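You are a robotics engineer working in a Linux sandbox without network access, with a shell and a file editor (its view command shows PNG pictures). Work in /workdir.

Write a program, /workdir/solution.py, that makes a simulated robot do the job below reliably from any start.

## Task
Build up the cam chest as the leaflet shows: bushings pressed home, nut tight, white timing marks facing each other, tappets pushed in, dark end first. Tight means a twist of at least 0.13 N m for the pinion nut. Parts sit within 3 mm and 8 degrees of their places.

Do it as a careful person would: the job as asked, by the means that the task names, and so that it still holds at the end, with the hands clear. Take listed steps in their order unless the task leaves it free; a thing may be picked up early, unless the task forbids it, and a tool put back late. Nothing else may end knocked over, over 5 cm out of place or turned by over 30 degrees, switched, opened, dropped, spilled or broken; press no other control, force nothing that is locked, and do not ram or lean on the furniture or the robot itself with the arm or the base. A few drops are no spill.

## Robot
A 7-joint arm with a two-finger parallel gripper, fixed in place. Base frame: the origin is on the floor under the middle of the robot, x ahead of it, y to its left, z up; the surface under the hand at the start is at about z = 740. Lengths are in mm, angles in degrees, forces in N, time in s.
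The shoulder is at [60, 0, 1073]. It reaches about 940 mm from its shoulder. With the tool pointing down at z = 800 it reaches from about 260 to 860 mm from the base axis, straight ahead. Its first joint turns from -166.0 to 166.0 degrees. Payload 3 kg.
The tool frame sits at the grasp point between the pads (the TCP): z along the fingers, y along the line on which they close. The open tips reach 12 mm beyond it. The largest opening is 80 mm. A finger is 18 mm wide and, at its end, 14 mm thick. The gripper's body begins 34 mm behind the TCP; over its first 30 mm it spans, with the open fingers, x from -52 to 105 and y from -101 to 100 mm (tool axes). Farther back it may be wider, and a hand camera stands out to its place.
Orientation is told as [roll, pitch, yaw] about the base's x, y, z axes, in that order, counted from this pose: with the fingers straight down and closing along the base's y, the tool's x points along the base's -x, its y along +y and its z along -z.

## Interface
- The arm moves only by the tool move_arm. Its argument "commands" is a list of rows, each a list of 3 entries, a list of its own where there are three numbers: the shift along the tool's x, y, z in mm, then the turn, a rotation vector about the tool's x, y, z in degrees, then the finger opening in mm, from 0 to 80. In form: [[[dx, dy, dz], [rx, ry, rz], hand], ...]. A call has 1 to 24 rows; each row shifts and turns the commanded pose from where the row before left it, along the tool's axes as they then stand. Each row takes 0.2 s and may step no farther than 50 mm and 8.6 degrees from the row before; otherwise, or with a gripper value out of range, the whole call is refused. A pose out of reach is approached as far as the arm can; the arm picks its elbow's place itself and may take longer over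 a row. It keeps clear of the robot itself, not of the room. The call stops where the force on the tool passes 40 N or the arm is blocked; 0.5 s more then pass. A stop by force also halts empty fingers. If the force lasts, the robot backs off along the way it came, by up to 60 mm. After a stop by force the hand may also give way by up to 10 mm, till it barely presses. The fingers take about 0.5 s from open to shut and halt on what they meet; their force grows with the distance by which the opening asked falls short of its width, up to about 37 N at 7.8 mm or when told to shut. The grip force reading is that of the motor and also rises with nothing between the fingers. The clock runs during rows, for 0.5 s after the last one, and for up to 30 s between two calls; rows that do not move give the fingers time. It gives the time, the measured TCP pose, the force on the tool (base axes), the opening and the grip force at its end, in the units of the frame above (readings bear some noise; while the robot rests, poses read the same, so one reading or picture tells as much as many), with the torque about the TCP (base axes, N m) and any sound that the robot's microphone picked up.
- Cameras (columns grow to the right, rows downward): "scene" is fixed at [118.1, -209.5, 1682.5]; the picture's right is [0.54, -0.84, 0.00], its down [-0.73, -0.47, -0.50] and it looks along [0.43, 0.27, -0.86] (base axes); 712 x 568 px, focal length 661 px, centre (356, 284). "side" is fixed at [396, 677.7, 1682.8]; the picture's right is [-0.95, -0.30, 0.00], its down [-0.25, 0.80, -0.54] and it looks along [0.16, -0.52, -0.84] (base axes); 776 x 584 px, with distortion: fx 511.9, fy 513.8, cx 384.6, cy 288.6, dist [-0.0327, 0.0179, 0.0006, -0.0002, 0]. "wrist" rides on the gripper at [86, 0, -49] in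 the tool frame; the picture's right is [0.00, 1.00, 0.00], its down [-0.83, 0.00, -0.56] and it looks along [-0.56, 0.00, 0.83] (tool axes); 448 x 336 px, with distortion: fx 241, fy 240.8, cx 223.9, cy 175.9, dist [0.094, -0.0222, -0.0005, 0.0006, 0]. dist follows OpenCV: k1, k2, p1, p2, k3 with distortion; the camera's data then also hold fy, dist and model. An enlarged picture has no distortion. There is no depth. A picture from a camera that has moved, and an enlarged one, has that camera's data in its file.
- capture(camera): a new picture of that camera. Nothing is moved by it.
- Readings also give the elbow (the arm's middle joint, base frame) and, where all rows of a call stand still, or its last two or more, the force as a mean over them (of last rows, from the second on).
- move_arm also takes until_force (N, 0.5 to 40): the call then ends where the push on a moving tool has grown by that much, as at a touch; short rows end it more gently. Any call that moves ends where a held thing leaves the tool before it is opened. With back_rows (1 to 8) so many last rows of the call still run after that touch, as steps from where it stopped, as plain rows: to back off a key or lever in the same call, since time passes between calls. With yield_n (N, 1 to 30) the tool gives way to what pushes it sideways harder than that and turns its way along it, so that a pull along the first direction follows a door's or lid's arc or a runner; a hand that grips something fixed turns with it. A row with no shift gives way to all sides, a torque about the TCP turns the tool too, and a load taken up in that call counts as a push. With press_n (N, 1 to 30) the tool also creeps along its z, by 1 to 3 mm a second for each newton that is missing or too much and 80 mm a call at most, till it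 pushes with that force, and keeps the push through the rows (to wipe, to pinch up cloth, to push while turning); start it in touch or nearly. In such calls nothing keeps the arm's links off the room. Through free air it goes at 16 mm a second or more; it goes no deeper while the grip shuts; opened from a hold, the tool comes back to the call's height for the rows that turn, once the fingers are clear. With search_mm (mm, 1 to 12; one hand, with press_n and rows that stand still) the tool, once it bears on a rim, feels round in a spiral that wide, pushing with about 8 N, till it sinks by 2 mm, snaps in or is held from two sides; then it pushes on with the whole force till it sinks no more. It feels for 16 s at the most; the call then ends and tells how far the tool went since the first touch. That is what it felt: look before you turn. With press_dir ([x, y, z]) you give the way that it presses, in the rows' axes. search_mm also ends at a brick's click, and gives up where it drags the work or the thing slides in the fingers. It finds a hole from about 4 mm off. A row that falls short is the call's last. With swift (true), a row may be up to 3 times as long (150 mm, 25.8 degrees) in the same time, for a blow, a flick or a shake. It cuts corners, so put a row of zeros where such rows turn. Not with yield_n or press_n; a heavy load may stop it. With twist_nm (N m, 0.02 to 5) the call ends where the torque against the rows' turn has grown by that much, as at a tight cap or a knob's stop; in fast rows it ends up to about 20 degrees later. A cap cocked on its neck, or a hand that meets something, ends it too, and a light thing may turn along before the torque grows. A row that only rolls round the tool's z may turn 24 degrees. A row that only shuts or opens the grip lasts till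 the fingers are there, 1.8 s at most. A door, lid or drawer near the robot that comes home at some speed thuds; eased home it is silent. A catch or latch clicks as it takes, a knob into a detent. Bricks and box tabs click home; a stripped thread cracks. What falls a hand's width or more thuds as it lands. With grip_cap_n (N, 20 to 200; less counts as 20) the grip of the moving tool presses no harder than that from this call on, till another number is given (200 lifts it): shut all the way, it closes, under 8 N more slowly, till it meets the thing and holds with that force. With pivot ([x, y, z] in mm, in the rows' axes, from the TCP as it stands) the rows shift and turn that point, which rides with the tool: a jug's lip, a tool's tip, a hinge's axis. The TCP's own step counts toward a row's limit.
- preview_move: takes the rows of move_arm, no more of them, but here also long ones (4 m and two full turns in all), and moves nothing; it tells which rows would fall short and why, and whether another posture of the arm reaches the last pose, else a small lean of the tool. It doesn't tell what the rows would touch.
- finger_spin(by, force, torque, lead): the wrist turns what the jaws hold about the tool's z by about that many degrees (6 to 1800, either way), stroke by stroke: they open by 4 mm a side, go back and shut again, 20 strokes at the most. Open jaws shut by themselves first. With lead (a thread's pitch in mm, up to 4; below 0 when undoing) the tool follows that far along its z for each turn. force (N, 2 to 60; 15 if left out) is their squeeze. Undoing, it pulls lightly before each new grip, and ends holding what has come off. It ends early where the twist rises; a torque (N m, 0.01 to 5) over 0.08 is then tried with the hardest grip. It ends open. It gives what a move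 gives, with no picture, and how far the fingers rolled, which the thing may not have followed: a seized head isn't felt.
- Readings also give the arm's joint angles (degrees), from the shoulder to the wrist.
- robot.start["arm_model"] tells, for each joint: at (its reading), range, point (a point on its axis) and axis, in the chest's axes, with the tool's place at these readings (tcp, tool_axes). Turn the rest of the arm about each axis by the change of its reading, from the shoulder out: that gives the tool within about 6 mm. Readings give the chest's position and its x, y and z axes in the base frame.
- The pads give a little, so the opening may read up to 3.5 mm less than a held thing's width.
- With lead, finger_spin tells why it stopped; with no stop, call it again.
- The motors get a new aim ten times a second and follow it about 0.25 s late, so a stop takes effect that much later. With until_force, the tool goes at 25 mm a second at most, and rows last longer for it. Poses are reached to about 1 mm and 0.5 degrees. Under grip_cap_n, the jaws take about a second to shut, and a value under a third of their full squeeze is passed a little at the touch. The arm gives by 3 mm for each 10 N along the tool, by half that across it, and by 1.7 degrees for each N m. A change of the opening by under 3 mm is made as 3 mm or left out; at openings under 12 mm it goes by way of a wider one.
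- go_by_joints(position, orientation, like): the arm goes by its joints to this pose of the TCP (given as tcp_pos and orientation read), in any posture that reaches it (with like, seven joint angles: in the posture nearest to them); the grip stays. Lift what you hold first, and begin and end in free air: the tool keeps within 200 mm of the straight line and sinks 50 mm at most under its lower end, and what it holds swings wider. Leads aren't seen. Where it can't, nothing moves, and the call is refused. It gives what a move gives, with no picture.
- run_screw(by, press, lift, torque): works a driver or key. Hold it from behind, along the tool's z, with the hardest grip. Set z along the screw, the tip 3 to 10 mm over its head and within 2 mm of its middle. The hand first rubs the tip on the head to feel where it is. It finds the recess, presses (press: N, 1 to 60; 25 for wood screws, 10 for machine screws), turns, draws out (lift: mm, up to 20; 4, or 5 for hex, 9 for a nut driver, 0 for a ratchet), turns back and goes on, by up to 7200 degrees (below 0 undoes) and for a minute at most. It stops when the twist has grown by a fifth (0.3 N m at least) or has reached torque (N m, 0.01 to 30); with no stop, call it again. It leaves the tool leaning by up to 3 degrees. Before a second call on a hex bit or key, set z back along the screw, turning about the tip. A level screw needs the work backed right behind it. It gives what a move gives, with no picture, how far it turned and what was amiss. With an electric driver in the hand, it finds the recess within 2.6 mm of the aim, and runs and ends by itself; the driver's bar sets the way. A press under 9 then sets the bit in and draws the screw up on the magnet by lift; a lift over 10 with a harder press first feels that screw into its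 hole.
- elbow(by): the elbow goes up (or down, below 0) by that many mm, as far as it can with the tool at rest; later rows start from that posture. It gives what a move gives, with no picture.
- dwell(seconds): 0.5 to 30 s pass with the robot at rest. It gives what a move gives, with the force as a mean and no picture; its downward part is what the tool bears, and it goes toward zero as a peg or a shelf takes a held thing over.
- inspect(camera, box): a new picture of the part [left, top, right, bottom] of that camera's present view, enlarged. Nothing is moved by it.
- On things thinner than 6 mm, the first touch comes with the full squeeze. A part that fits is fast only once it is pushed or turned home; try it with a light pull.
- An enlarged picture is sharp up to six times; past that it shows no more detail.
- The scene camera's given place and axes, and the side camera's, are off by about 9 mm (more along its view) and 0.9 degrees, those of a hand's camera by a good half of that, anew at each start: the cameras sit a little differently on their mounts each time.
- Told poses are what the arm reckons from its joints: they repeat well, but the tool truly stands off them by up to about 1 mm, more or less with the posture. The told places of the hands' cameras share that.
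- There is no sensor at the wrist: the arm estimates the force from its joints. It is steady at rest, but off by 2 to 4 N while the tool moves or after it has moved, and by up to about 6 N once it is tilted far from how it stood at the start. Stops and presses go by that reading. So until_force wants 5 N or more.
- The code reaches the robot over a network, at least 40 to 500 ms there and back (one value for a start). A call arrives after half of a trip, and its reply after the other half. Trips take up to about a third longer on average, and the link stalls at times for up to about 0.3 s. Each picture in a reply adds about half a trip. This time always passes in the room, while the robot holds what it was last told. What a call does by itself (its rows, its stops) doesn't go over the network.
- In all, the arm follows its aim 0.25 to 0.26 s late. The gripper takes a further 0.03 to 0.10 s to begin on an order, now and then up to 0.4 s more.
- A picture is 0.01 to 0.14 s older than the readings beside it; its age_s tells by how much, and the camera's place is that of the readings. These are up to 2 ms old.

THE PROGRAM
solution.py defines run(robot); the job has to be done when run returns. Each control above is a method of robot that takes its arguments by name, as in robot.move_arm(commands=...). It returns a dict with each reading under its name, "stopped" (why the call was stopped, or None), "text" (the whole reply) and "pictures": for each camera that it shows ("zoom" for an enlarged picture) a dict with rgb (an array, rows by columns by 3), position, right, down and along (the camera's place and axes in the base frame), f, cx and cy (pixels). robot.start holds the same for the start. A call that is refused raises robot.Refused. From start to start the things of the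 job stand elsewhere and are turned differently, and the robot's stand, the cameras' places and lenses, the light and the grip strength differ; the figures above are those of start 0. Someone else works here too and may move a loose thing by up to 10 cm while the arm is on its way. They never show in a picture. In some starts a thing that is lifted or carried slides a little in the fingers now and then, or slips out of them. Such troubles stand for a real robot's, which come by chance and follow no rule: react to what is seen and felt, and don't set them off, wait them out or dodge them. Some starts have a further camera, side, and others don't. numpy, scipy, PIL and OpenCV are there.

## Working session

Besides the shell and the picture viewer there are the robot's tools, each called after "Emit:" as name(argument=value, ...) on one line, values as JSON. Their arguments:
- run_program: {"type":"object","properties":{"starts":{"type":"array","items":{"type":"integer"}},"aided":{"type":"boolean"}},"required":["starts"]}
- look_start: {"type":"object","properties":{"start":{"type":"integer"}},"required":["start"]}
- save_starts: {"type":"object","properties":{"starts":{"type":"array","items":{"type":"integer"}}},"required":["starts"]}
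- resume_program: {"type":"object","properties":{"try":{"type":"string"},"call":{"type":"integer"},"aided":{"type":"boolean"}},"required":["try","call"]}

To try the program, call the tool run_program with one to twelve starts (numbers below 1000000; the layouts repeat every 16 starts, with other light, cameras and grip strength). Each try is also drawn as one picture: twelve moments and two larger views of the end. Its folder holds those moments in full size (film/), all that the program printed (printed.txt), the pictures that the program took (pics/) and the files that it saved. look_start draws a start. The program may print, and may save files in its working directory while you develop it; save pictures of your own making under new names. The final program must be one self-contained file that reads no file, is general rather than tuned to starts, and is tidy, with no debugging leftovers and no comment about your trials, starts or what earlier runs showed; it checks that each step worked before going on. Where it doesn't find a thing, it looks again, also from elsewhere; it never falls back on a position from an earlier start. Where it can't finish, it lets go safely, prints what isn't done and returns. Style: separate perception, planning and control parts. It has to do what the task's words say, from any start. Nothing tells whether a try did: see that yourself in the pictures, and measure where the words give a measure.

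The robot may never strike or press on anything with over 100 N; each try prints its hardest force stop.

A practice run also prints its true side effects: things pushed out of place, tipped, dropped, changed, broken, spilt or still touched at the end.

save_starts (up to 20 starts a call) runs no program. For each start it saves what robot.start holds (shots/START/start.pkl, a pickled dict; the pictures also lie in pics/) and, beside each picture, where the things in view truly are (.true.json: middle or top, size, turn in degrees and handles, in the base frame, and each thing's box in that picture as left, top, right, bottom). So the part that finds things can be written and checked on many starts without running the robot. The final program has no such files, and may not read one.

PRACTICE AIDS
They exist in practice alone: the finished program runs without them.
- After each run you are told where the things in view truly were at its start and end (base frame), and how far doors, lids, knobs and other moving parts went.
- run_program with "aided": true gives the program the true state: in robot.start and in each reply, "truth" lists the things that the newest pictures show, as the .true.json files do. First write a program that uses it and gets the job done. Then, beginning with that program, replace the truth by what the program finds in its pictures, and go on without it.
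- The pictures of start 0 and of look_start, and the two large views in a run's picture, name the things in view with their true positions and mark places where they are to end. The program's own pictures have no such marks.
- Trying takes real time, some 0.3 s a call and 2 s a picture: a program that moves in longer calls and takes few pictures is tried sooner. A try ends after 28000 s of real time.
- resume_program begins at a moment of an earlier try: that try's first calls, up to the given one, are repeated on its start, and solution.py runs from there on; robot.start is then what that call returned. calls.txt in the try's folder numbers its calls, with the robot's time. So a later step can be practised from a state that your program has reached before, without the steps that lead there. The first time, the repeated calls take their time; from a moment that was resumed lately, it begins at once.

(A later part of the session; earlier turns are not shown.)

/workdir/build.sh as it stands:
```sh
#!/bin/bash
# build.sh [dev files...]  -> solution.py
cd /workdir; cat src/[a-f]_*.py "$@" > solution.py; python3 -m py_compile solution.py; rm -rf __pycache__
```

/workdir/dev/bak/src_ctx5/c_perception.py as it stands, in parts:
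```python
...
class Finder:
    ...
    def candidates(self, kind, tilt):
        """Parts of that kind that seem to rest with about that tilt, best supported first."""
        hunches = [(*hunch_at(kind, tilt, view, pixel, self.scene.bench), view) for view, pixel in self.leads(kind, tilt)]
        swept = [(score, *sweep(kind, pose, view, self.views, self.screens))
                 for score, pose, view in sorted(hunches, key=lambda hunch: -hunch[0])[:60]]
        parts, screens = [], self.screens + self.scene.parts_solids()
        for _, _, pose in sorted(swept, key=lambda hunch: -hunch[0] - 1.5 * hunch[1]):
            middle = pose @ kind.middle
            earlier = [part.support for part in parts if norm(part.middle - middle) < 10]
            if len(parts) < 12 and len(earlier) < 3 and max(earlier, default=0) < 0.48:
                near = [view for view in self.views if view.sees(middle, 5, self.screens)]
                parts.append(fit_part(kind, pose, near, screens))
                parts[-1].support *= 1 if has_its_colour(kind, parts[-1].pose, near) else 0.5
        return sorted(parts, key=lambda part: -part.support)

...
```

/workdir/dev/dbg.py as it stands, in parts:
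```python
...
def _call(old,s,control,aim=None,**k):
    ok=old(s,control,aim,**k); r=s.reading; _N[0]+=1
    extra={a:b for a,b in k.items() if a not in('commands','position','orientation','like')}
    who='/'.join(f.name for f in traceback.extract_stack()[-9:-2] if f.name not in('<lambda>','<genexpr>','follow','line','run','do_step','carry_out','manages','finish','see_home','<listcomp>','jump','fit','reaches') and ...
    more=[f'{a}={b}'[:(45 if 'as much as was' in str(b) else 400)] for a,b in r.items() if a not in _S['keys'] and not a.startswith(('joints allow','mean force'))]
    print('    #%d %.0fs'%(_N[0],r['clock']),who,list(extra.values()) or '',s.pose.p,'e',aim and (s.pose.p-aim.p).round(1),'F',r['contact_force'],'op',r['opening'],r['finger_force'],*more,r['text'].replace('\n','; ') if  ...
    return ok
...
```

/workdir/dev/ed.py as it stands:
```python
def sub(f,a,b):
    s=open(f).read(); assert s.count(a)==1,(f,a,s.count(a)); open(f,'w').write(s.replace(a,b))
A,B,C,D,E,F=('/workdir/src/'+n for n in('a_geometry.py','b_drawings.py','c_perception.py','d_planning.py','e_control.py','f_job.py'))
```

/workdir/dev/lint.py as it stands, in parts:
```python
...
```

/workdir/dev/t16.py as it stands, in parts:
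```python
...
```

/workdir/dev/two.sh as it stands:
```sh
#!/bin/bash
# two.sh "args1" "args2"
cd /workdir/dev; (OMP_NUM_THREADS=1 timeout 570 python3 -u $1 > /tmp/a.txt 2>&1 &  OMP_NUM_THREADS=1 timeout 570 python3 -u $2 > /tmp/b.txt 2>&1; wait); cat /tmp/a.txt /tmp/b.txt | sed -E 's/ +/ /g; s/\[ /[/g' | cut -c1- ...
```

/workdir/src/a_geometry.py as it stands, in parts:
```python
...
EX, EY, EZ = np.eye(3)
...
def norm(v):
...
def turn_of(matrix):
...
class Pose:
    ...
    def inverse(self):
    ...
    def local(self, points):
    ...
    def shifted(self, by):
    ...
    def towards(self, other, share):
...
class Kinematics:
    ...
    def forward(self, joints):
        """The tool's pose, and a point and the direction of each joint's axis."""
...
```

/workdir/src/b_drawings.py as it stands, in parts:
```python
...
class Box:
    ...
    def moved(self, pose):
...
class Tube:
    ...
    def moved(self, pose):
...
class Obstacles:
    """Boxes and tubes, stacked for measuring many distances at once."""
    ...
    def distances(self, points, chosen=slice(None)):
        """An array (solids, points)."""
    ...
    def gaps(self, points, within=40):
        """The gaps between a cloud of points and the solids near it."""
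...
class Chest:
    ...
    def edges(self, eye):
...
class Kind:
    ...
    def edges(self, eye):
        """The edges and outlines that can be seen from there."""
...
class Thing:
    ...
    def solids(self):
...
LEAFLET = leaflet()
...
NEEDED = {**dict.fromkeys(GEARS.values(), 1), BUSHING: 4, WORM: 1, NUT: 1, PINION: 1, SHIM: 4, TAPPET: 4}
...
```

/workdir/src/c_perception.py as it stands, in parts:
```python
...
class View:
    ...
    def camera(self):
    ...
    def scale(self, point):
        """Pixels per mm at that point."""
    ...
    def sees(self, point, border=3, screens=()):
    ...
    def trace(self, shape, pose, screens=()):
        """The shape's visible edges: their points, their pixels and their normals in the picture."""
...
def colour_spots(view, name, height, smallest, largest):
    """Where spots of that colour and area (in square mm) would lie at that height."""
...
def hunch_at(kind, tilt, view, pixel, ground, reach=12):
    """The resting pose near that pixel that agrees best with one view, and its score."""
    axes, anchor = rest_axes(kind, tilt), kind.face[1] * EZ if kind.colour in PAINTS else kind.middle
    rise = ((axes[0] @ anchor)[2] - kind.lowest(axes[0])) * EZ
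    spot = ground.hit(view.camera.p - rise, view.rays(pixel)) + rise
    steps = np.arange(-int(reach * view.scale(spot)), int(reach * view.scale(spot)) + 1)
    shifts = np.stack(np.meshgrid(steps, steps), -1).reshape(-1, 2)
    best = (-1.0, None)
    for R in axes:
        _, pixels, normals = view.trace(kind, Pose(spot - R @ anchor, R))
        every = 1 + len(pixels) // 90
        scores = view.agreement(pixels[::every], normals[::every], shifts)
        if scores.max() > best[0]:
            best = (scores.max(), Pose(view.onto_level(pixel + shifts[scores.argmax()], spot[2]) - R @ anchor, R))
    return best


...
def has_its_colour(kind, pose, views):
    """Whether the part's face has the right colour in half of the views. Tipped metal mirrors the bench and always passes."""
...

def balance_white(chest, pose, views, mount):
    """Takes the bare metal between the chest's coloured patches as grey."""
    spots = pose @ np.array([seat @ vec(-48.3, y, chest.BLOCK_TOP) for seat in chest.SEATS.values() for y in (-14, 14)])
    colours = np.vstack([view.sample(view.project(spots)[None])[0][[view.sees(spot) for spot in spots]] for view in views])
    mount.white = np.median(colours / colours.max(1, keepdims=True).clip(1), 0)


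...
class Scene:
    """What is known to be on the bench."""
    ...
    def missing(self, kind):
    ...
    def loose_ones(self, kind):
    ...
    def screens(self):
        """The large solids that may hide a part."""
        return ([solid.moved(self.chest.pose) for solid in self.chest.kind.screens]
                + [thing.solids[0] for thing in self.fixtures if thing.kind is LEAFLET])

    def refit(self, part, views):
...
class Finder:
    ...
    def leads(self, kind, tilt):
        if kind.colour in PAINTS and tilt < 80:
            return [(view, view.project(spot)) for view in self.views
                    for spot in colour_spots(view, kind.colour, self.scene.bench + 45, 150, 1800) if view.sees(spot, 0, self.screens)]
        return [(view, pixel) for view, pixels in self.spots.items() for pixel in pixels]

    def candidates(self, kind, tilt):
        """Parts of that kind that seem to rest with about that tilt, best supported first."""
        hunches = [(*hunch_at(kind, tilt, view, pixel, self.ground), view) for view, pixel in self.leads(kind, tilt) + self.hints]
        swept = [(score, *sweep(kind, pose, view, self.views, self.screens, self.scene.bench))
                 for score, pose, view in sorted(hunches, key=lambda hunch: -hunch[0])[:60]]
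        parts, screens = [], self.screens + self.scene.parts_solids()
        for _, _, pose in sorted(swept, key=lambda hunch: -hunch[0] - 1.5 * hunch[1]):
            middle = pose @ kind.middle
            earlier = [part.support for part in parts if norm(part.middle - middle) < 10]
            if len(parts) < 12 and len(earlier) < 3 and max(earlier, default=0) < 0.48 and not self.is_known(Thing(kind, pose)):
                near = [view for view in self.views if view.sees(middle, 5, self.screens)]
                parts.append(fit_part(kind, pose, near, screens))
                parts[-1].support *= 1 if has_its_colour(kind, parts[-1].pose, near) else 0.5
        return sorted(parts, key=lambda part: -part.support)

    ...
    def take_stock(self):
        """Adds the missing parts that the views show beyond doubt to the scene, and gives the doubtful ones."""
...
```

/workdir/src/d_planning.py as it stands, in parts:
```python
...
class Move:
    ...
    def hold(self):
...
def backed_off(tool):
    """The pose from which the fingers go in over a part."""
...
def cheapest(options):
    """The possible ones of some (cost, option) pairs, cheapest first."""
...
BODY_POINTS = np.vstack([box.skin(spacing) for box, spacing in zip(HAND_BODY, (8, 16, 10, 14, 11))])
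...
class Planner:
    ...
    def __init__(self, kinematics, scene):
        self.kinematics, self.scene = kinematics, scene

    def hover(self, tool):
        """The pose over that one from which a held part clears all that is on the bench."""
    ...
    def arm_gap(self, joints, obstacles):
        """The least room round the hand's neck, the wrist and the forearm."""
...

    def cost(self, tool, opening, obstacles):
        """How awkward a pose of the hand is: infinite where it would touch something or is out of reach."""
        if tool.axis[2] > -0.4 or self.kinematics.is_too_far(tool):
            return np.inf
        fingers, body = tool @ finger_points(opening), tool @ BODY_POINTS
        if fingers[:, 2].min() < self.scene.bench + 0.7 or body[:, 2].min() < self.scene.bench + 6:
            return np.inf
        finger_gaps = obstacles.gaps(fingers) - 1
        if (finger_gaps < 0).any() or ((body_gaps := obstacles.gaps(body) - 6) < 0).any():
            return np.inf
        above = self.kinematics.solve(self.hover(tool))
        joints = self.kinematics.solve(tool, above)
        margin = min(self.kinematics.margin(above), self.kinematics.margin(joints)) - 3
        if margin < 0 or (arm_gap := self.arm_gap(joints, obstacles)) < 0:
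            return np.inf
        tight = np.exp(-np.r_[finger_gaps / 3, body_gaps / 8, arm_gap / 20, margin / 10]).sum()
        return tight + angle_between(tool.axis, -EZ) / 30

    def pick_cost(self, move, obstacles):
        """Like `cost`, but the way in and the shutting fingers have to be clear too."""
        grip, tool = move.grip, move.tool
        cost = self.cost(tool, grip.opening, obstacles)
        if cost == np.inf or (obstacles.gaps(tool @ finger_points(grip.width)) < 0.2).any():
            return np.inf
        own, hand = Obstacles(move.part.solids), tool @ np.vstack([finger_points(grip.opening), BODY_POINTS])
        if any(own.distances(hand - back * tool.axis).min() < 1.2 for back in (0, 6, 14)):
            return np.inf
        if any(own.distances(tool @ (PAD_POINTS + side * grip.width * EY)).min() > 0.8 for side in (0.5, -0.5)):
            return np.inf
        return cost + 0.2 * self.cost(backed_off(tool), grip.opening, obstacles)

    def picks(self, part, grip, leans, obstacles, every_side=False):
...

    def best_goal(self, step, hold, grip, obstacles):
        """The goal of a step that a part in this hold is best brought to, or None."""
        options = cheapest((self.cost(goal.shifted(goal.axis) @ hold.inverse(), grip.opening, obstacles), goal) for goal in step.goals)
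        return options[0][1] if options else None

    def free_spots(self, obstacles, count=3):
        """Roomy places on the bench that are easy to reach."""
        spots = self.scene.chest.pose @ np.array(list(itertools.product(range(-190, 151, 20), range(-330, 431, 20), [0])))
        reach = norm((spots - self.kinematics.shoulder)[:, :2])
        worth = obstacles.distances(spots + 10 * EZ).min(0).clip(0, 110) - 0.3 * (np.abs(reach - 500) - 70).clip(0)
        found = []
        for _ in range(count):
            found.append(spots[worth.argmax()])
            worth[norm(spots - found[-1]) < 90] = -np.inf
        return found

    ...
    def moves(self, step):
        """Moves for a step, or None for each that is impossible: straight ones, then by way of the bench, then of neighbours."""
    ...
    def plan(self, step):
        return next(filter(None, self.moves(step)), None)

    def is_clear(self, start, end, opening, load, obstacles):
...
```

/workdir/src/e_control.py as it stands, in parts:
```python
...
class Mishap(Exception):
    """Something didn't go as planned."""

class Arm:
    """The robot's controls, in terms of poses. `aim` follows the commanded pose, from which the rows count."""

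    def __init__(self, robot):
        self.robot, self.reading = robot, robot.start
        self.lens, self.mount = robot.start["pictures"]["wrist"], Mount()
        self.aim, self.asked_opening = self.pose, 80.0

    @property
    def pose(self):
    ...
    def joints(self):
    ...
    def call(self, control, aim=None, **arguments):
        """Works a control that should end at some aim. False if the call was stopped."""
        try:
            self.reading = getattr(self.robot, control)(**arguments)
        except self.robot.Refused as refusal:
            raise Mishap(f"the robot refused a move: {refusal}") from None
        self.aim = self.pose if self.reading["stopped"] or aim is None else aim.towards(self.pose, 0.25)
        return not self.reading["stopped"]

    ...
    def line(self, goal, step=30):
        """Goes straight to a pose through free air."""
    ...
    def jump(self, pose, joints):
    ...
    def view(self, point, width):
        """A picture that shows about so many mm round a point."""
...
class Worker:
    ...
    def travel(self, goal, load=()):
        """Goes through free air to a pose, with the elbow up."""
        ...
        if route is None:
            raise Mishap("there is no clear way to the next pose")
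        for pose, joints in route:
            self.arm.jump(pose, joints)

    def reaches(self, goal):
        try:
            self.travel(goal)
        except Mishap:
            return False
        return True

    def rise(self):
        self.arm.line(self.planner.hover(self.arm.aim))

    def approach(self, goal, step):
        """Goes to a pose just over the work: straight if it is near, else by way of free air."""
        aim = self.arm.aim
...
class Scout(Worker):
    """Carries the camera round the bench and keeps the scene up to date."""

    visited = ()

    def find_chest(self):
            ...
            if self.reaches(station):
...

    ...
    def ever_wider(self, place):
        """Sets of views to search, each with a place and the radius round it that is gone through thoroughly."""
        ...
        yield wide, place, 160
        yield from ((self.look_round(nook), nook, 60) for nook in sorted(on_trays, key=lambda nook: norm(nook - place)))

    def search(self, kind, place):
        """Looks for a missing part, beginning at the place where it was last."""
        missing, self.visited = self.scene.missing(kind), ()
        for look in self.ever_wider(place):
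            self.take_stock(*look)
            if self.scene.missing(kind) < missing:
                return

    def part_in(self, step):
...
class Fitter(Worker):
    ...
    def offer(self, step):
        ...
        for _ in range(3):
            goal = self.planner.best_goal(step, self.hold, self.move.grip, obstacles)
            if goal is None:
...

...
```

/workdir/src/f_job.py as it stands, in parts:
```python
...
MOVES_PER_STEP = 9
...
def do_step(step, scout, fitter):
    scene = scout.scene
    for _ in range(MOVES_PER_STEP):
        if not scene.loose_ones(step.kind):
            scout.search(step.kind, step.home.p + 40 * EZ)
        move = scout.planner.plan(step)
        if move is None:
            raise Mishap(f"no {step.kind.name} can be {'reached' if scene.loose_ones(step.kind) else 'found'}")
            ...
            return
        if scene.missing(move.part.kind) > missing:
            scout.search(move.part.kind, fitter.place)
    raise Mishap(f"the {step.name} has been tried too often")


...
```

```bash
cd /workdir/dev; python3 - <<'E'
from ed import *
# perception
sub(C,'''    steps = np.arange(-int(reach * view.scale(spot)), int(reach * view.scale(spot)) + 1)
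''','''    scale = view.scale(spot)
    steps = np.arange(-int(reach * scale), int(reach * scale) + 1, 2 if scale * kind.radius > 22 else 1)
''')
sub(C,'''        return ([solid.moved(self.chest.pose) for solid in self.chest.kind.screens]
                + [thing.solids[0] for thing in self.fixtures if thing.kind is LEAFLET])
''','''        return [solid.moved(self.chest.pose) for solid in self.chest.kind.screens] + self.cards()

    def cards(self):
        return [thing.solids[0] for thing in self.fixtures if thing.kind is LEAFLET]
''')
sub(C,'''                    for spot in colour_spots(view, kind.colour, self.scene.bench + 45, 150, 1800) if view.sees(spot, 0, self.screens)]
        return [(view, pixel) for view, pixels in self.spots.items() for pixel in pixels]
''','''                    for spot in colour_spots(view, kind.colour, self.scene.bench + 45, 150, 3500) if view.sees(spot, 0, self.scene.cards())]
        return [(view, pixel) for view, pixels in self.spots.items() for pixel in pixels] + self.hints
''')
sub(C,"self.leads(kind, tilt) + self.hints]","self.leads(kind, tilt)]")
sub(C,'''                parts[-1].support *= 1 if has_its_colour(kind, parts[-1].pose, near) else 0.5
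''','''                parts[-1].support *= credit(kind, parts[-1].pose, near, screens)
''')
sub(C,'''def balance_white(''','''def credit(kind, pose, views, screens):
    """How far a fit's support can be trusted: fully only if more than one view shows much of the part, in its colour."""
    shares = [len(view.trace(kind, pose, screens)[0]) / len(kind.edges(pose.local(view.camera.p))) for view in views]
    return min(1.0, np.minimum(shares, 0.55).sum() / 0.8) * (1.0 if has_its_colour(kind, pose, views) else 0.5)


def balance_white(''')
# planning
sub(D,'''        if margin < 0 or (arm_gap := self.arm_gap(joints, obstacles)) < 0:
            return np.inf
''','''        if margin < 0 or (arm_gap := self.arm_gap(joints, obstacles)) < 0 or not self.can_rise(tool, above):
            return np.inf
''')
sub(D,'''    def cost(self, tool, opening, obstacles):''','''    def can_rise(self, tool, above):
        """Whether the leaflet, which overhangs the bench, leaves room to go straight up from a pose to the posture above it."""
        if not self.scene.cards():
            return True
        cards, top = Obstacles(self.scene.cards()), self.hover(tool)
        return (all((cards.gaps(tool.towards(top, share) @ BODY_POINTS) > 8 + 6 * share).all() for share in (1, 0.75, 0.5, 0.25))
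                and self.arm_gap(above, cards) > 2)

    def cost(self, tool, opening, obstacles):''')
sub(D,'''        return cost + 0.2 * self.cost(backed_off(tool), grip.opening, obstacles)
''','''        failures = sum(norm(tool.p - failed.p) < 8 and norm(turn_of(tool.R.T @ failed.R)) < 14 for failed in self.failed)
        return cost + 0.2 * self.cost(backed_off(tool), grip.opening, obstacles) + (2 * failures if failures < 2 else np.inf)
''')
sub(D,'''        """Like `cost`, but the way in and the shutting fingers have to be clear too."""''','''        """Like `cost`, but the way in and the shutting fingers have to be clear too, and picks that have failed count against it."""''')
sub(D,"        self.kinematics, self.scene = kinematics, scene\n","        self.kinematics, self.scene, self.failed = kinematics, scene, []\n")
sub(D,'''        return next(filter(None, self.moves(step)), None)
''','''        move = next(filter(None, self.moves(step)), None)
        if move is None and self.failed:
            self.failed.clear()
            return self.plan(step)
        return move
''')
sub(D,'''    def best_goal(self, step, hold, grip, obstacles):
        """The goal of a step that a part in this hold is best brought to, or None."""
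        options = cheapest((self.cost(goal.shifted(goal.axis) @ hold.inverse(), grip.opening, obstacles), goal) for goal in step.goals)
        return options[0][1] if options else None
''','''    def best_goal(self, step, hold, grip, obstacles, shortfalls=(0,)):
        """The goal of a step that a part in this hold is best brought to, or as little short of it as need be. None if there is none."""
        for shortfall in shortfalls:
            goals = [goal.shifted(shortfall * goal.axis) for goal in step.goals]
            costs = (self.cost(goal.shifted(goal.axis) @ hold.inverse(), grip.opening, obstacles) for goal in goals)
            if options := cheapest(zip(costs, goals)):
                return options[0][1]
        return None
''')
sub(D,'''        spots = self.scene.chest.pose @ np.array(list(itertools.product(range(-190, 151, 20), range(-330, 431, 20), [0])))
''','''        grid = np.array(list(itertools.product(range(-190, 151, 20), range(-330, 431, 20), [0])))
        spots, inland = self.scene.chest.pose @ grid, np.minimum(grid[:, :2] - Scene.LOW, Scene.HIGH - grid[:, :2]).min(1)
''')
sub(D,'''        worth = obstacles.distances(spots + 10 * EZ).min(0).clip(0, 110) - 0.3 * (np.abs(reach - 500) - 70).clip(0)
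''','''        room = obstacles.distances(spots + 10 * EZ).min(0)
        worth = room.clip(0, 100) + 0.5 * inland.clip(0, 170) - 0.3 * (np.abs(reach - 520) - 90).clip(0)
''')
sub(D,"Roomy places on the bench that are easy to reach.","Roomy places that are easy to reach, away from the bench's edges.")
# control
sub(E,'''class Arm:''','''class Refusal(Mishap):
    """The robot refused a call, and nothing has moved."""


class Arm:''')
sub(E,'''            raise Mishap(f"the robot refused''','''            raise Refusal(f"the robot refused''')
sub(E,'''        for pose, joints in route:
            self.arm.jump(pose, joints)
''','''        for pose, joints in route:
            self.swing_to(pose, joints)

    def swing_to(self, pose, joints):
        """Goes straight by the joints. A way that the robot doesn't find at once is gone by halves."""
        halfway = (self.arm.joints + joints) / 2
        try:
            self.arm.jump(pose, joints)
        except Refusal:
            if np.abs(joints - halfway).max() < 10:
                self.arm.line(pose, 10)
            else:
                self.swing_to(self.planner.kinematics.forward(halfway)[0], halfway)
                self.swing_to(pose, joints)
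''')
sub(E,"self.planner.best_goal(step, self.hold, self.move.grip, obstacles)","self.planner.best_goal(step, self.hold, self.move.grip, obstacles, (0, 1.5, 3))")
sub(E,"sorted(on_trays, key=lambda nook: norm(nook - place)))","sorted(on_trays, key=lambda nook: norm(nook - place))[:4])")
sub(E,'''        missing, self.visited = self.scene.missing(kind), ()
        for look in self.ever_wider(place):
            self.take_stock(*look)
            if self.scene.missing(kind) < missing:
                return
''','''        scene, self.visited = self.scene, ()
        lacking = {other: scene.missing(other) - (other is kind) for other in NEEDED}
        for look in self.ever_wider(place):
            self.take_stock(*look)
            if self.patience == 0 or all(scene.missing(other) <= count for other, count in lacking.items()):
                return
            self.patience -= 1
''')
sub(E,'''"""Looks for a missing part, beginning at the place where it was last."""''','''"""Looks for a missing part, and for any that it has knocked away, beginning at the place where it was last."""''')
sub(E,'''keeps the scene up to date."""

    visited = ()
''','''keeps the scene up to date. Its patience lasts for so many looks in vain."""

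    visited, patience = (), 36
''')
sub(F,'''    for _ in range(MOVES_PER_STEP):
        if not scene.loose_ones(step.kind):
            scout.search(step.kind, step.home.p + 40 * EZ)
''','''    if not scene.loose_ones(step.kind):
        scout.search(step.kind, step.home.p + 40 * EZ)
    for _ in range(MOVES_PER_STEP):
''')
sub(F,'''        if scene.missing(move.part.kind) > missing:
''','''        if move.final or not finished:
            scout.planner.failed.append(move.tool)
        if scene.missing(move.part.kind) > missing:
''')
G='/workdir/dev/dbg.py'
sub(G,"    ok=old(s,control,aim,**k); r=s.reading; _N[0]+=1\n","""    if time.time()-_S.setdefault('t0',time.time())>_S.get('cap',3600): raise RuntimeError('dev time cap')
    try: ok=old(s,control,aim,**k)
    except Refusal as e: print('REFUSED',e,s.joints.round(),np.round(k.get('like',0))); raise
    r=s.reading; _N[0]+=1
""")
sub(G,"'jump','fit',","'jump','swing_to','ever_wider',")
E
cd ..; ./build.sh; python3 dev/lint.py;  dev/two.sh "t16.py 0 1 2 3 4 5 6 7" "t16.py 8 9 10 11 12 13 14 15" 260 | sed -E 's/fix \[[^]]*\]//'
```

```text
undefined set()
unused {None, 'run'}
unknown attrs {'as_matrix', 'as_rotvec', 'Refused', 'eigvals', 'as_euler', 'gaussian_filter1d', 'maximum_filter', 'inspect', 'from_matrix', 'from_euler'}
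long [1076, 1346, 1378] lines 2054
0 t 40 55  slots 8 0.49 missing [] weakest blue(-124,215,24 t59 0.45)
1 t 38 34  slots 8 0.44 missing [] weakest pini(223,-298,4 t0 0.56)
2 t 35 33  slots 8 0.46 missing [] weakest nut(126,-379,8 t27 0.46)
3 t 40 53  slots 8 0.54 missing [] weakest nut(100,-379,8 t26 0.48)
4 t 37 49  slots 8 0.51 missing [] weakest bush(-104,356,12 t75 0.49)
5 t 41 34  slots 8 0.44 missing [] weakest pini(100,-308,12 t0 0.47)
8 t 39 33  slots 8 0.47 missing [] weakest pini(148,-243,4 t0 0.49)
9 t 41 61  slots 8 0.58 missing [] weakest yell(-103,194,24 t58 0.59)
10 t 40 45  slots 8 0.48 missing [] weakest yell(113,169,24 t59 0.47)
11 t 37 51  slots 8 0.48 missing [] weakest worm(130,-151,13 t90 0.54)
12 t 44 37  slots 8 0.52 missing [] weakest pini(-162,-270,5 t0 0.56)
13 t 42 38  slots 8 0.45 missing [] weakest blue(-100,-35,24 t58 0.48)
```

```bash
cd /workdir; dev/two.sh "t17.py 0 1 2 3 4 5 6 7" "t17.py 8 9 10 11 12 13 14 15" 260 | grep -v tappet; cd dev;  OMP_NUM_THREADS=1 timeout 500 python3 t36.py | sed -E 's/ +/ /g' | head -10
```

```text
 0 blue bushing gree[100. 302.] t0[t0 y-171 lean0 bite9.5 -> t0 y0 [-170. 410.] t0] bush[234. 395.] t0[t39 y-155 lean40 bite4.0 -> t39 y-89 [-170. -110.] t0] bush[-170. -110.] t0[t0 y-7 lean0 bite4.0 -> t0 y27 ] 25.4s
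L 0 moves 22 cpu 41
L 1 moves 20 cpu 18
 2 blue bushing bush[156. 398.] t0[t9 y-142 lean10 bite9.0 -> t9 y120 [-170. 410.] t0] bush[-170. 410.] t0[t0 y-3 lean0 bite4.0 -> t0 y23 ] 9.9s
L 2 moves 21 cpu 25
 3 yellow cam gear yell[-110. 79.] t59[t10 y1 lean70 bite9.5 -> t9 y30 [-143. 446.] t59] yell[-170. 430.] t59[t59 y-169 lean0 bite9.5 -> t0 y-95 ] 8.4s
L 3 moves 20 cpu 25
 4 blue bushing bush[-105. 357.] t75[t15 y30 lean60 bite9.0 -> t49 y104 [-190. 392.] t10] bush[-190. 392.] t0[t0 y-42 lean0 bite4.0 -> t0 y51 ] 9.0s
L 4 moves 20 cpu 25
 5 blue bushing bush[234. 429.] t0[t10 y-155 lean10 bite9.0 -> t10 y0 [-150. 390.] t0] bush[-150. 390.] t0[t0 y-1 lean0 bite4.0 -> t0 y23 ] 13.9s
L 5 moves 21 cpu 32
L 6 moves 20 cpu 23
 7 nut nut[252. -259.] t0[t4 y134 lean5 bite3.7 -> t4 y0 [-170. 310.] t0] nut[-170. 310.] t0[t0 y0 lean0 bite3.7 -> t0 y75 ] 8.7s
L 7 moves 21 cpu 30
 8 green bushing bush[187. 398.] t0[t4 y-155 lean5 bite9.0 -> t4 y59 [-190. 370.] t0] bush[-190. 370.] t0[t0 y55 lean0 bite4.0 -> t0 y10 ] 13.0s
L 8 moves 22 cpu 34
L 9 moves 20 cpu 20
L 10 moves 19 cpu 16
 11 worm ENDworm[130. -151.] t90[t0 y155 lean4 bite2.0 -> t0 y-29 [-162. 423.] t90] worm[-170. 410.] t90[t30 y-119 lean60 bite6.0 -> t53 y150 [-171. 411.] t5] worm[-171. 411.] t0[t0 y-18 lean0 bite6.0 -> t0 y141 ] 8.4s
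L 11 moves 23 cpu 29
 12 nut nut[-127. -154.] t0[t35 y-150 lean35 bite2.5 -> t35 y-119 [-190. -330.] t0] nut[-190. -330.] t0[t0 y45 lean0 bite3.7 -> t0 y75 ] 8.6s
L 12 moves 20 cpu 22
 13 blue bushing bush[211. 153.] t0[t9 y-44 lean-10 bite9.0 -> t9 y0 [-130. -330.] t0] bush[-130. -330.] t0[t0 y2 lean0 bite4.0 -> t0 y28 ] 9.6s
L 13 moves 22 cpu 31
L 14 moves 21 cpu 20
 15 blue bushing bush[131. 422.] t180[t24 y-49 lean155 bite0.5 -> t50 y150 [-178. 295.] t104] bush[-170. 290.] t78[t27 y-29 lean-50 bite9.0 -> t32 y60 [-172. 287.] t17] bush[-172. 287.] t0[t0 y19 lean0 bite4.0 -> t0 y49 ] 18.3s
L 15 moves 22 cpu 35
014_start13 tool [789.89 122.22 758.58] [ 15. 56. -6. 84. -13. 32. 62.] m 43 arm 42 hand 12.0
014_start13 back [784.22 126.73 785.62] [ 16. 51. -5. 87. -14. 33. 62.] m 48 arm 57 hand 16.0
014_start13 hover [784.22 126.73 940.08] [ 15. 36. -3. 89. -13. 46. 59.] m 51 arm 118 hand 73.0
014_start13 hov0 [789.89 122.22 940.08] [ 14. 37. -3. 87. -13. 47. 58.] m 49 arm 111 hand 66.0
014_start13 goal [ 448.57 -360.46 940.08] [-48. 5. 4. 137. 21. 29. -62.] m 37 arm 246 hand 99.0
 dev 84.22683534352811 sink 0.0
014_start14 tool [ 845.98 -168.03 754.59] [-15. 76. 2. 42. 8. 58. -73.] m 4 arm 47 hand 19.0
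014_start14 back [ 843.16 -172. 782.16] [-15. 71. 2. 48. 8. 57. -74.] m 10 arm 55 hand 32.0
014_start14 hover [ 843.16 -172. 940.31] [-15. 57. 2. 51. 8. 69. -72.] m 13 arm 91 hand 55.0
014_start14 hov0 [ 845.98 -168.03 940.31] [-15. 58. 2. 49. 8. 70. -71.] m 11 arm 86 hand 50.0
```

```bash
cd /workdir; ps aux --sort=-%cpu | head -4 | cut -c1-150; ./build.sh dev/drop.py dev/dbg.py
```

```text
USER       PID %CPU %MEM    VSZ   RSS TTY      STAT START   TIME COMMAND
root      6288  0.3  0.0      0     0 ?        I     2026   0:55 [kdamond.0]
root         1  0.2  0.3  65860 13924 ?        S<Ll  2026   1:57 /process_api --firecracker-init --addr 0.0.0.0:2024 --max-ws-buffer-size 32768 --bloc
```

Emit:
run_program(starts=[32,33,35,38,43,44,45,46], aided=true)

```text
start 32: the program ran to its end; ended at 1879 s after 953 calls; force stops 0; side effects: none; picture: runs/015_start32/film.png
truly, at the start (base frame, mm): red cam gear middle [596.0, 278.0, 781.0], turned -45.0 degrees; yellow cam gear middle [473.0, 156.0, 776.0], turned -32.0 degrees; green cam gear middle [680.0, 372.0, 776.0], turned -14.0 degrees; blue cam gear middle [455.0, 285.0, 763.0], turned -122.0 degrees; oil pump worm middle [793.0, -171.0, 755.0], turned -21.0 degrees; pinion gear middle [440.0, -195.0, 745.0], turned -166.0 degrees; tappet middle [514.0, -142.0, 768.0], turned -81.0 degrees; brass shim middle [616.0, -136.0, 757.0], turned -90.0 degrees; tappet middle [521.0, -187.0, 768.0], turned -81.0 degrees; brass shim middle [616.0, -182.0, 757.0], turned -90.0 degrees; tappet middle [528.0, -233.0, 768.0], turned -81.0 degrees; brass shim middle [616.0, -228.0, 757.0], turned -90.0 degrees; tappet middle [535.0, -278.0, 768.0], turned -81.0 degrees; brass shim middle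 [616.0, -274.0, 757.0], turned -90.0 degrees; bronze bushing middle [586.0, 560.0, 750.0], turned -21.0 degrees; bronze bushing middle [394.0, 430.0, 750.0], turned 93.0 degrees
truly, at the end (base frame, mm): red cam gear middle [602.0, 149.0, 807.0], turned -89.0 degrees; yellow cam gear middle [580.0, 98.0, 807.0], turned -90.0 degrees; green cam gear middle [580.0, 42.0, 807.0], turned -88.0 degrees; blue cam gear middle [601.0, -9.0, 807.0], turned -90.0 degrees; oil pump worm middle [621.0, 91.0, 795.0], turned 36.0 degrees; pinion gear middle [622.0, 91.0, 816.0], turned -90.0 degrees; tappet middle [561.0, 166.0, 797.0], turned -113.0 degrees; brass shim middle [602.0, 149.0, 823.0], turned -99.0 degrees; tappet middle [540.0, 114.0, 797.0], turned -113.0 degrees; brass shim middle [580.0, 98.0, 823.0], turned 110.0 degrees; tappet middle [540.0, 25.0, 797.0], turned -68.0 degrees; brass shim middle [610.0, -43.0, 781.0], turned -167.0 degrees; tappet middle [535.0, -278.0, 768.0], turned -81.0 degrees; brass shim middle [581.0, 42.0, 823.0], turned 0.0 degrees; bronze bushing middle [601.0, 149.0, 778.0], turned -1.0 degrees; bronze bushing middle [580.0, 98.0, 778.0], turned 180.0 degrees

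start 33: the program ran to its end; ended at 1471 s after 740 calls; force stops 0; side effects: none; picture: runs/015_start33/film.png
truly, at the start (base frame, mm): red cam gear middle [794.0, 343.0, 776.0], turned -145.0 degrees; yellow cam gear middle [556.0, 488.0, 776.0], turned -129.0 degrees; green cam gear middle [488.0, 51.0, 776.0], turned 120.0 degrees; blue cam gear middle [363.0, 390.0, 776.0], turned -128.0 degrees; oil pump worm middle [724.0, -41.0, 755.0], turned 129.0 degrees; pinion gear middle [804.0, -279.0, 745.0], turned -39.0 degrees; tappet middle [464.0, -180.0, 768.0], turned -104.0 degrees; brass shim middle [572.0, -202.0, 757.0], turned -101.0 degrees; tappet middle [452.0, -225.0, 768.0], turned -104.0 degrees; brass shim middle [563.0, -247.0, 757.0], turned -101.0 degrees; tappet middle [441.0, -269.0, 768.0], turned -104.0 degrees; brass shim middle [555.0, -292.0, 757.0], turned -101.0 degrees; tappet middle [429.0, -314.0, 768.0], turned -104.0 degrees; brass shim middle [546.0, -338.0, 757.0], turned -101.0 degrees; bronze bushing middle [432.0, 314.0, 750.0], turned -54.0 degrees; bronze bushing middle [668.0, 388.0, 758.0], turned 142.0 degrees
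truly, at the end (base frame, mm): red cam gear middle [602.0, 99.0, 807.0], turned -90.0 degrees; yellow cam gear middle [580.0, 48.0, 807.0], turned -90.0 degrees; green cam gear middle [580.0, -8.0, 807.0], turned -90.0 degrees; blue cam gear middle [602.0, -60.0, 807.0], turned -93.0 degrees; oil pump worm middle [621.0, 41.0, 795.0], turned -80.0 degrees; pinion gear middle [621.0, 40.0, 816.0], turned -90.0 degrees; tappet middle [561.0, 116.0, 797.0], turned -113.0 degrees; brass shim middle [582.0, -163.0, 741.0], turned 170.0 degrees; tappet middle [540.0, 65.0, 797.0], turned -113.0 degrees; brass shim middle [602.0, 99.0, 823.0], turned -10.0 degrees; tappet middle [540.0, -24.0, 797.0], turned -68.0 degrees; brass shim middle [580.0, 48.0, 823.0], turned 140.0 degrees; tappet middle [430.0, -313.0, 768.0], turned -104.0 degrees; brass shim middle [580.0, -8.0, 823.0], turned 0.0 degrees; bronze bushing middle [580.0, 48.0, 778.0], turned 136.0 degrees; bronze bushing middle [580.0, -8.0, 778.0], turned 162.0 degrees

start 35: the program ran to its end; ended at 1856 s after 882 calls; force stops 0; side effects: none; picture: runs/015_start35/film.png
truly, at the start (base frame, mm): red cam gear middle [675.0, 283.0, 776.0], turned -174.0 degrees; yellow cam gear middle [470.0, 99.0, 763.0], turned 154.0 degrees; green cam gear middle [795.0, 396.0, 776.0], turned 105.0 degrees; blue cam gear middle [352.0, 101.0, 776.0], turned 63.0 degrees; oil pump worm middle [429.0, -188.0, 755.0], turned -96.0 degrees; pinion gear middle [746.0, -269.0, 745.0], turned 15.0 degrees; tappet middle [536.0, -216.0, 768.0], turned -94.0 degrees; brass shim middle [616.0, -186.0, 757.0], turned -90.0 degrees; tappet middle [532.0, -262.0, 768.0], turned -94.0 degrees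; brass shim middle [616.0, -232.0, 757.0], turned -90.0 degrees; tappet middle [529.0, -308.0, 768.0], turned -94.0 degrees; brass shim middle [616.0, -278.0, 757.0], turned -90.0 degrees; tappet middle [526.0, -354.0, 768.0], turned -94.0 degrees; brass shim middle [616.0, -324.0, 757.0], turned -90.0 degrees; bronze bushing middle [720.0, 202.0, 750.0], turned 83.0 degrees; bronze bushing middle [406.0, 387.0, 750.0], turned 158.0 degrees
truly, at the end (base frame, mm): red cam gear middle [675.0, 283.0, 776.0], turned -174.0 degrees; yellow cam gear middle [580.0, 48.0, 807.0], turned -89.0 degrees; green cam gear middle [580.0, -8.0, 807.0], turned -91.0 degrees; blue cam gear middle [602.0, -59.0, 807.0], turned -90.0 degrees; oil pump worm middle [621.0, 40.0, 795.0], turned 49.0 degrees; pinion gear middle [622.0, 40.0, 816.0], turned -90.0 degrees; tappet middle [540.0, 64.0, 797.0], turned 67.0 degrees; brass shim middle [581.0, 47.0, 823.0], turned 130.0 degrees; tappet middle [540.0, -25.0, 797.0], turned -67.0 degrees; brass shim middle [580.0, -8.0, 823.0], turned -80.0 degrees; tappet middle [511.0, -234.0, 757.0], turned -94.0 degrees; brass shim middle [602.0, -59.0, 823.0], turned -70.0 degrees; tappet middle [561.0, -76.0, 797.0], turned -68.0 degrees; brass shim middle [616.0, -324.0, 757.0], turned -90.0 degrees; bronze bushing middle [580.0, 48.0, 778.0], turned 41.0 degrees; bronze bushing middle [622.0, 125.0, 791.0], turned -78.0 degrees

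start 38: the program ran to its end; ended at 2373 s after 1133 calls; force stops 0; side effects: none; picture: runs/015_start38/film.png
truly, at the start (base frame, mm): red cam gear middle [517.0, -409.0, 772.0], turned -73.0 degrees; yellow cam gear middle [465.0, -209.0, 763.0], turned 73.0 degrees; green cam gear middle [261.0, -298.0, 776.0], turned 148.0 degrees; blue cam gear middle [224.0, -431.0, 776.0], turned 88.0 degrees; oil pump worm middle [283.0, -842.0, 755.0], turned -133.0 degrees; pinion gear middle [77.0, -419.0, 745.0], turned -140.0 degrees; tappet middle [176.0, -580.0, 768.0], turned -135.0 degrees; brass shim middle [233.0, -638.0, 757.0], turned -135.0 degrees; tappet middle [144.0, -613.0, 768.0], turned -135.0 degrees; brass shim middle [201.0, -670.0, 757.0], turned -135.0 degrees; tappet middle [111.0, -646.0, 768.0], turned -135.0 degrees; brass shim middle [168.0, -703.0, 757.0], turned -135.0 degrees; tappet middle [79.0, -678.0, 768.0], turned -135.0 degrees; brass shim middle [136.0, -735.0, 757.0], turned -135.0 degrees; bronze bushing middle [615.0, -86.0, 750.0], turned -38.0 degrees; bronze bushing middle [667.0, -364.0, 750.0], turned -22.0 degrees
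truly, at the end (base frame, mm): red cam gear middle [425.0, -426.0, 807.0], turned -134.0 degrees; yellow cam gear middle [373.0, -447.0, 807.0], turned -135.0 degrees; green cam gear middle [334.0, -487.0, 807.0], turned -135.0 degrees; blue cam gear middle [313.0, -538.0, 807.0], turned -135.0 degrees; oil pump worm middle [191.0, -974.0, 753.0], turned -33.0 degrees; pinion gear middle [77.0, -419.0, 745.0], turned -140.0 degrees; tappet middle [214.0, -647.0, 750.0], turned 140.0 degrees; brass shim middle [425.0, -426.0, 823.0], turned -154.0 degrees; tappet middle [408.0, -385.0, 797.0], turned -157.0 degrees; brass shim middle [374.0, -447.0, 823.0], turned -175.0 degrees; tappet middle [109.0, -639.0, 757.0], turned 42.0 degrees; brass shim middle [334.0, -486.0, 823.0], turned -121.0 degrees; tappet middle [356.0, -407.0, 797.0], turned -157.0 degrees; brass shim middle [212.0, -727.0, 747.0], turned -104.0 degrees; bronze bushing middle [313.0, -538.0, 778.0], turned 51.0 degrees; bronze bushing middle [373.0, -447.0, 778.0], turned 50.0 degrees

start 43: the program ran to its end; ended at 1329 s after 768 calls; force stops 0; side effects: none; picture: runs/015_start43/film.png
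truly, at the start (base frame, mm): red cam gear middle [544.0, 194.0, 774.0], turned 166.0 degrees; yellow cam gear middle [487.0, 322.0, 776.0], turned 81.0 degrees; green cam gear middle [359.0, 60.0, 776.0], turned -67.0 degrees; blue cam gear middle [460.0, -49.0, 776.0], turned -150.0 degrees; oil pump worm middle [710.0, -131.0, 753.0], turned -25.0 degrees; pinion gear middle [828.0, -355.0, 745.0], turned -84.0 degrees; tappet middle [416.0, -199.0, 768.0], turned -77.0 degrees; brass shim middle [607.0, -161.0, 757.0], turned -106.0 degrees; tappet middle [427.0, -243.0, 768.0], turned -77.0 degrees; brass shim middle [594.0, -205.0, 757.0], turned -106.0 degrees; tappet middle [437.0, -288.0, 768.0], turned -77.0 degrees; brass shim middle [582.0, -250.0, 757.0], turned -106.0 degrees; tappet middle [448.0, -333.0, 768.0], turned -77.0 degrees; brass shim middle [569.0, -294.0, 757.0], turned -106.0 degrees; bronze bushing middle [536.0, 495.0, 750.0], turned -65.0 degrees; bronze bushing middle [856.0, 213.0, 750.0], turned -150.0 degrees
truly, at the end (base frame, mm): red cam gear middle [602.0, 99.0, 807.0], turned -86.0 degrees; yellow cam gear middle [580.0, 48.0, 807.0], turned -92.0 degrees; green cam gear middle [580.0, -8.0, 807.0], turned -90.0 degrees; blue cam gear middle [602.0, -59.0, 807.0], turned -90.0 degrees; oil pump worm middle [622.0, 41.0, 795.0], turned 147.0 degrees; pinion gear middle [622.0, 40.0, 816.0], turned -90.0 degrees; tappet middle [561.0, -76.0, 797.0], turned 112.0 degrees; brass shim middle [601.0, 99.0, 823.0], turned -101.0 degrees; tappet middle [540.0, -24.0, 797.0], turned -68.0 degrees; brass shim middle [580.0, 47.0, 823.0], turned 131.0 degrees; tappet middle [561.0, 116.0, 797.0], turned -113.0 degrees; brass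 shim middle [581.0, -8.0, 823.0], turned 0.0 degrees; tappet middle [540.0, 65.0, 797.0], turned -113.0 degrees; brass shim middle [602.0, -59.0, 823.0], turned 20.0 degrees; bronze bushing middle [601.0, 99.0, 778.0], turned -65.0 degrees; bronze bushing middle [601.0, -59.0, 778.0], turned -78.0 degrees

start 44: the program ran to its end; ended at 1627 s after 789 calls; force stops 0; side effects: none; picture: runs/015_start44/film.png
truly, at the start (base frame, mm): red cam gear middle [484.0, 76.0, 776.0], turned -37.0 degrees; yellow cam gear middle [431.0, 280.0, 776.0], turned -10.0 degrees; green cam gear middle [718.0, 208.0, 776.0], turned -101.0 degrees; blue cam gear middle [454.0, -170.0, 776.0], turned 86.0 degrees; oil pump worm middle [464.0, -10.0, 755.0], turned 19.0 degrees; pinion gear middle [418.0, -351.0, 745.0], turned 4.0 degrees; tappet middle [518.0, -256.0, 768.0], turned -90.0 degrees; brass shim middle [600.0, -277.0, 757.0], turned -87.0 degrees; tappet middle [518.0, -302.0, 768.0], turned -90.0 degrees; brass shim middle [602.0, -323.0, 757.0], turned -87.0 degrees; tappet middle [519.0, -348.0, 768.0], turned -90.0 degrees; brass shim middle [604.0, -368.0, 757.0], turned -87.0 degrees; tappet middle [519.0, -394.0, 768.0], turned -90.0 degrees; brass shim middle [607.0, -414.0, 757.0], turned -87.0 degrees; bronze bushing middle [460.0, 167.0, 750.0], turned -125.0 degrees; bronze bushing middle [693.0, 120.0, 750.0], turned 10.0 degrees
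truly, at the end (base frame, mm):

start 45: the program ran to its end; ended at 2151 s after 1025 calls; force stops 0; side effects: cc tappet2 on the floor; picture: runs/015_start45/film.png
truly, at the start (base frame, mm): red cam gear middle [440.0, 86.0, 776.0], turned -97.0 degrees; yellow cam gear middle [772.0, 245.0, 776.0], turned -155.0 degrees; green cam gear middle [419.0, 417.0, 776.0], turned 147.0 degrees; blue cam gear middle [480.0, -66.0, 763.0], turned 138.0 degrees; oil pump worm middle [390.0, -325.0, 755.0], turned -4.0 degrees; pinion gear middle [712.0, -123.0, 745.0], turned -86.0 degrees; tappet middle [543.0, -240.0, 768.0], turned -90.0 degrees; brass shim middle [616.0, -236.0, 757.0], turned -90.0 degrees; tappet middle [543.0, -286.0, 768.0], turned -90.0 degrees; brass shim middle [616.0, -282.0, 757.0], turned -90.0 degrees; tappet middle [543.0, -332.0, 768.0], turned -90.0 degrees; brass shim middle [616.0, -328.0, 757.0], turned -90.0 degrees; tappet middle [543.0, -378.0, 768.0], turned -90.0 degrees; brass shim middle [616.0, -374.0, 757.0], turned -90.0 degrees; bronze bushing middle [416.0, 171.0, 750.0], turned 165.0 degrees; bronze bushing middle [599.0, 445.0, 750.0], turned -4.0 degrees
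truly, at the end (base frame, mm):

start 46: the program ran to its end; ended at 2126 s after 1049 calls; force stops 0; side effects: cc cam3 is still touched; cc worm was dropped, not set down; cc cam2 was dropped, not set down; cc cam1 was dropped, not set down; cc tappet3 was dropped, not set down; picture: runs/015_start46/film.png
truly, at the start (base frame, mm): red cam gear middle [695.0, 256.0, 763.0], turned -27.0 degrees; yellow cam gear middle [433.0, 383.0, 776.0], turned 139.0 degrees; green cam gear middle [459.0, 79.0, 776.0], turned -171.0 degrees; blue cam gear middle [466.0, -52.0, 763.0], turned 163.0 degrees; oil pump worm middle [724.0, 114.0, 755.0], turned 81.0 degrees; pinion gear middle [833.0, -219.0, 745.0], turned 125.0 degrees; tappet middle [488.0, -176.0, 768.0], turned -73.0 degrees; brass shim middle [611.0, -119.0, 757.0], turned -88.0 degrees; tappet middle [501.0, -220.0, 768.0], turned -73.0 degrees; brass shim middle [613.0, -165.0, 757.0], turned -88.0 degrees; tappet middle [515.0, -264.0, 768.0], turned -73.0 degrees; brass shim middle [614.0, -211.0, 757.0], turned -88.0 degrees; tappet middle [528.0, -308.0, 768.0], turned -73.0 degrees; brass shim middle [616.0, -257.0, 757.0], turned -88.0 degrees; bronze bushing middle [583.0, 524.0, 750.0], turned -116.0 degrees; bronze bushing middle [445.0, 147.0, 750.0], turned -64.0 degrees
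truly, at the end (base frame, mm): red cam gear middle [602.0, 149.0, 807.0], turned -90.0 degrees; yellow cam gear middle [580.0, 98.0, 807.0], turned -90.0 degrees; green cam gear middle [93.0, 82.0, 170.0], turned 2.0 degrees; blue cam gear middle [601.0, -9.0, 807.0], turned -89.0 degrees; oil pump worm middle [621.0, 90.0, 795.0], turned -142.0 degrees; pinion gear middle [622.0, 91.0, 816.0], turned -90.0 degrees; tappet middle [561.0, 166.0, 797.0], turned -113.0 degrees; brass shim middle [602.0, 149.0, 823.0], turned -80.0 degrees; tappet middle [540.0, 114.0, 797.0], turned -113.0 degrees; brass shim middle [634.0, 13.0, 781.0], turned 95.0 degrees; tappet middle [604.0, -294.0, 750.0], turned -102.0 degrees; brass shim middle [580.0, 98.0, 823.0], turned -60.0 degrees; tappet middle [357.0, -1200.0, 750.0], turned 121.0 degrees; brass shim middle [601.0, -9.0, 823.0], turned -40.0 degrees; bronze bushing middle [580.0, 42.0, 778.0], turned -16.0 degrees; bronze bushing middle [601.0, 149.0, 778.0], turned 105.0 degrees
```

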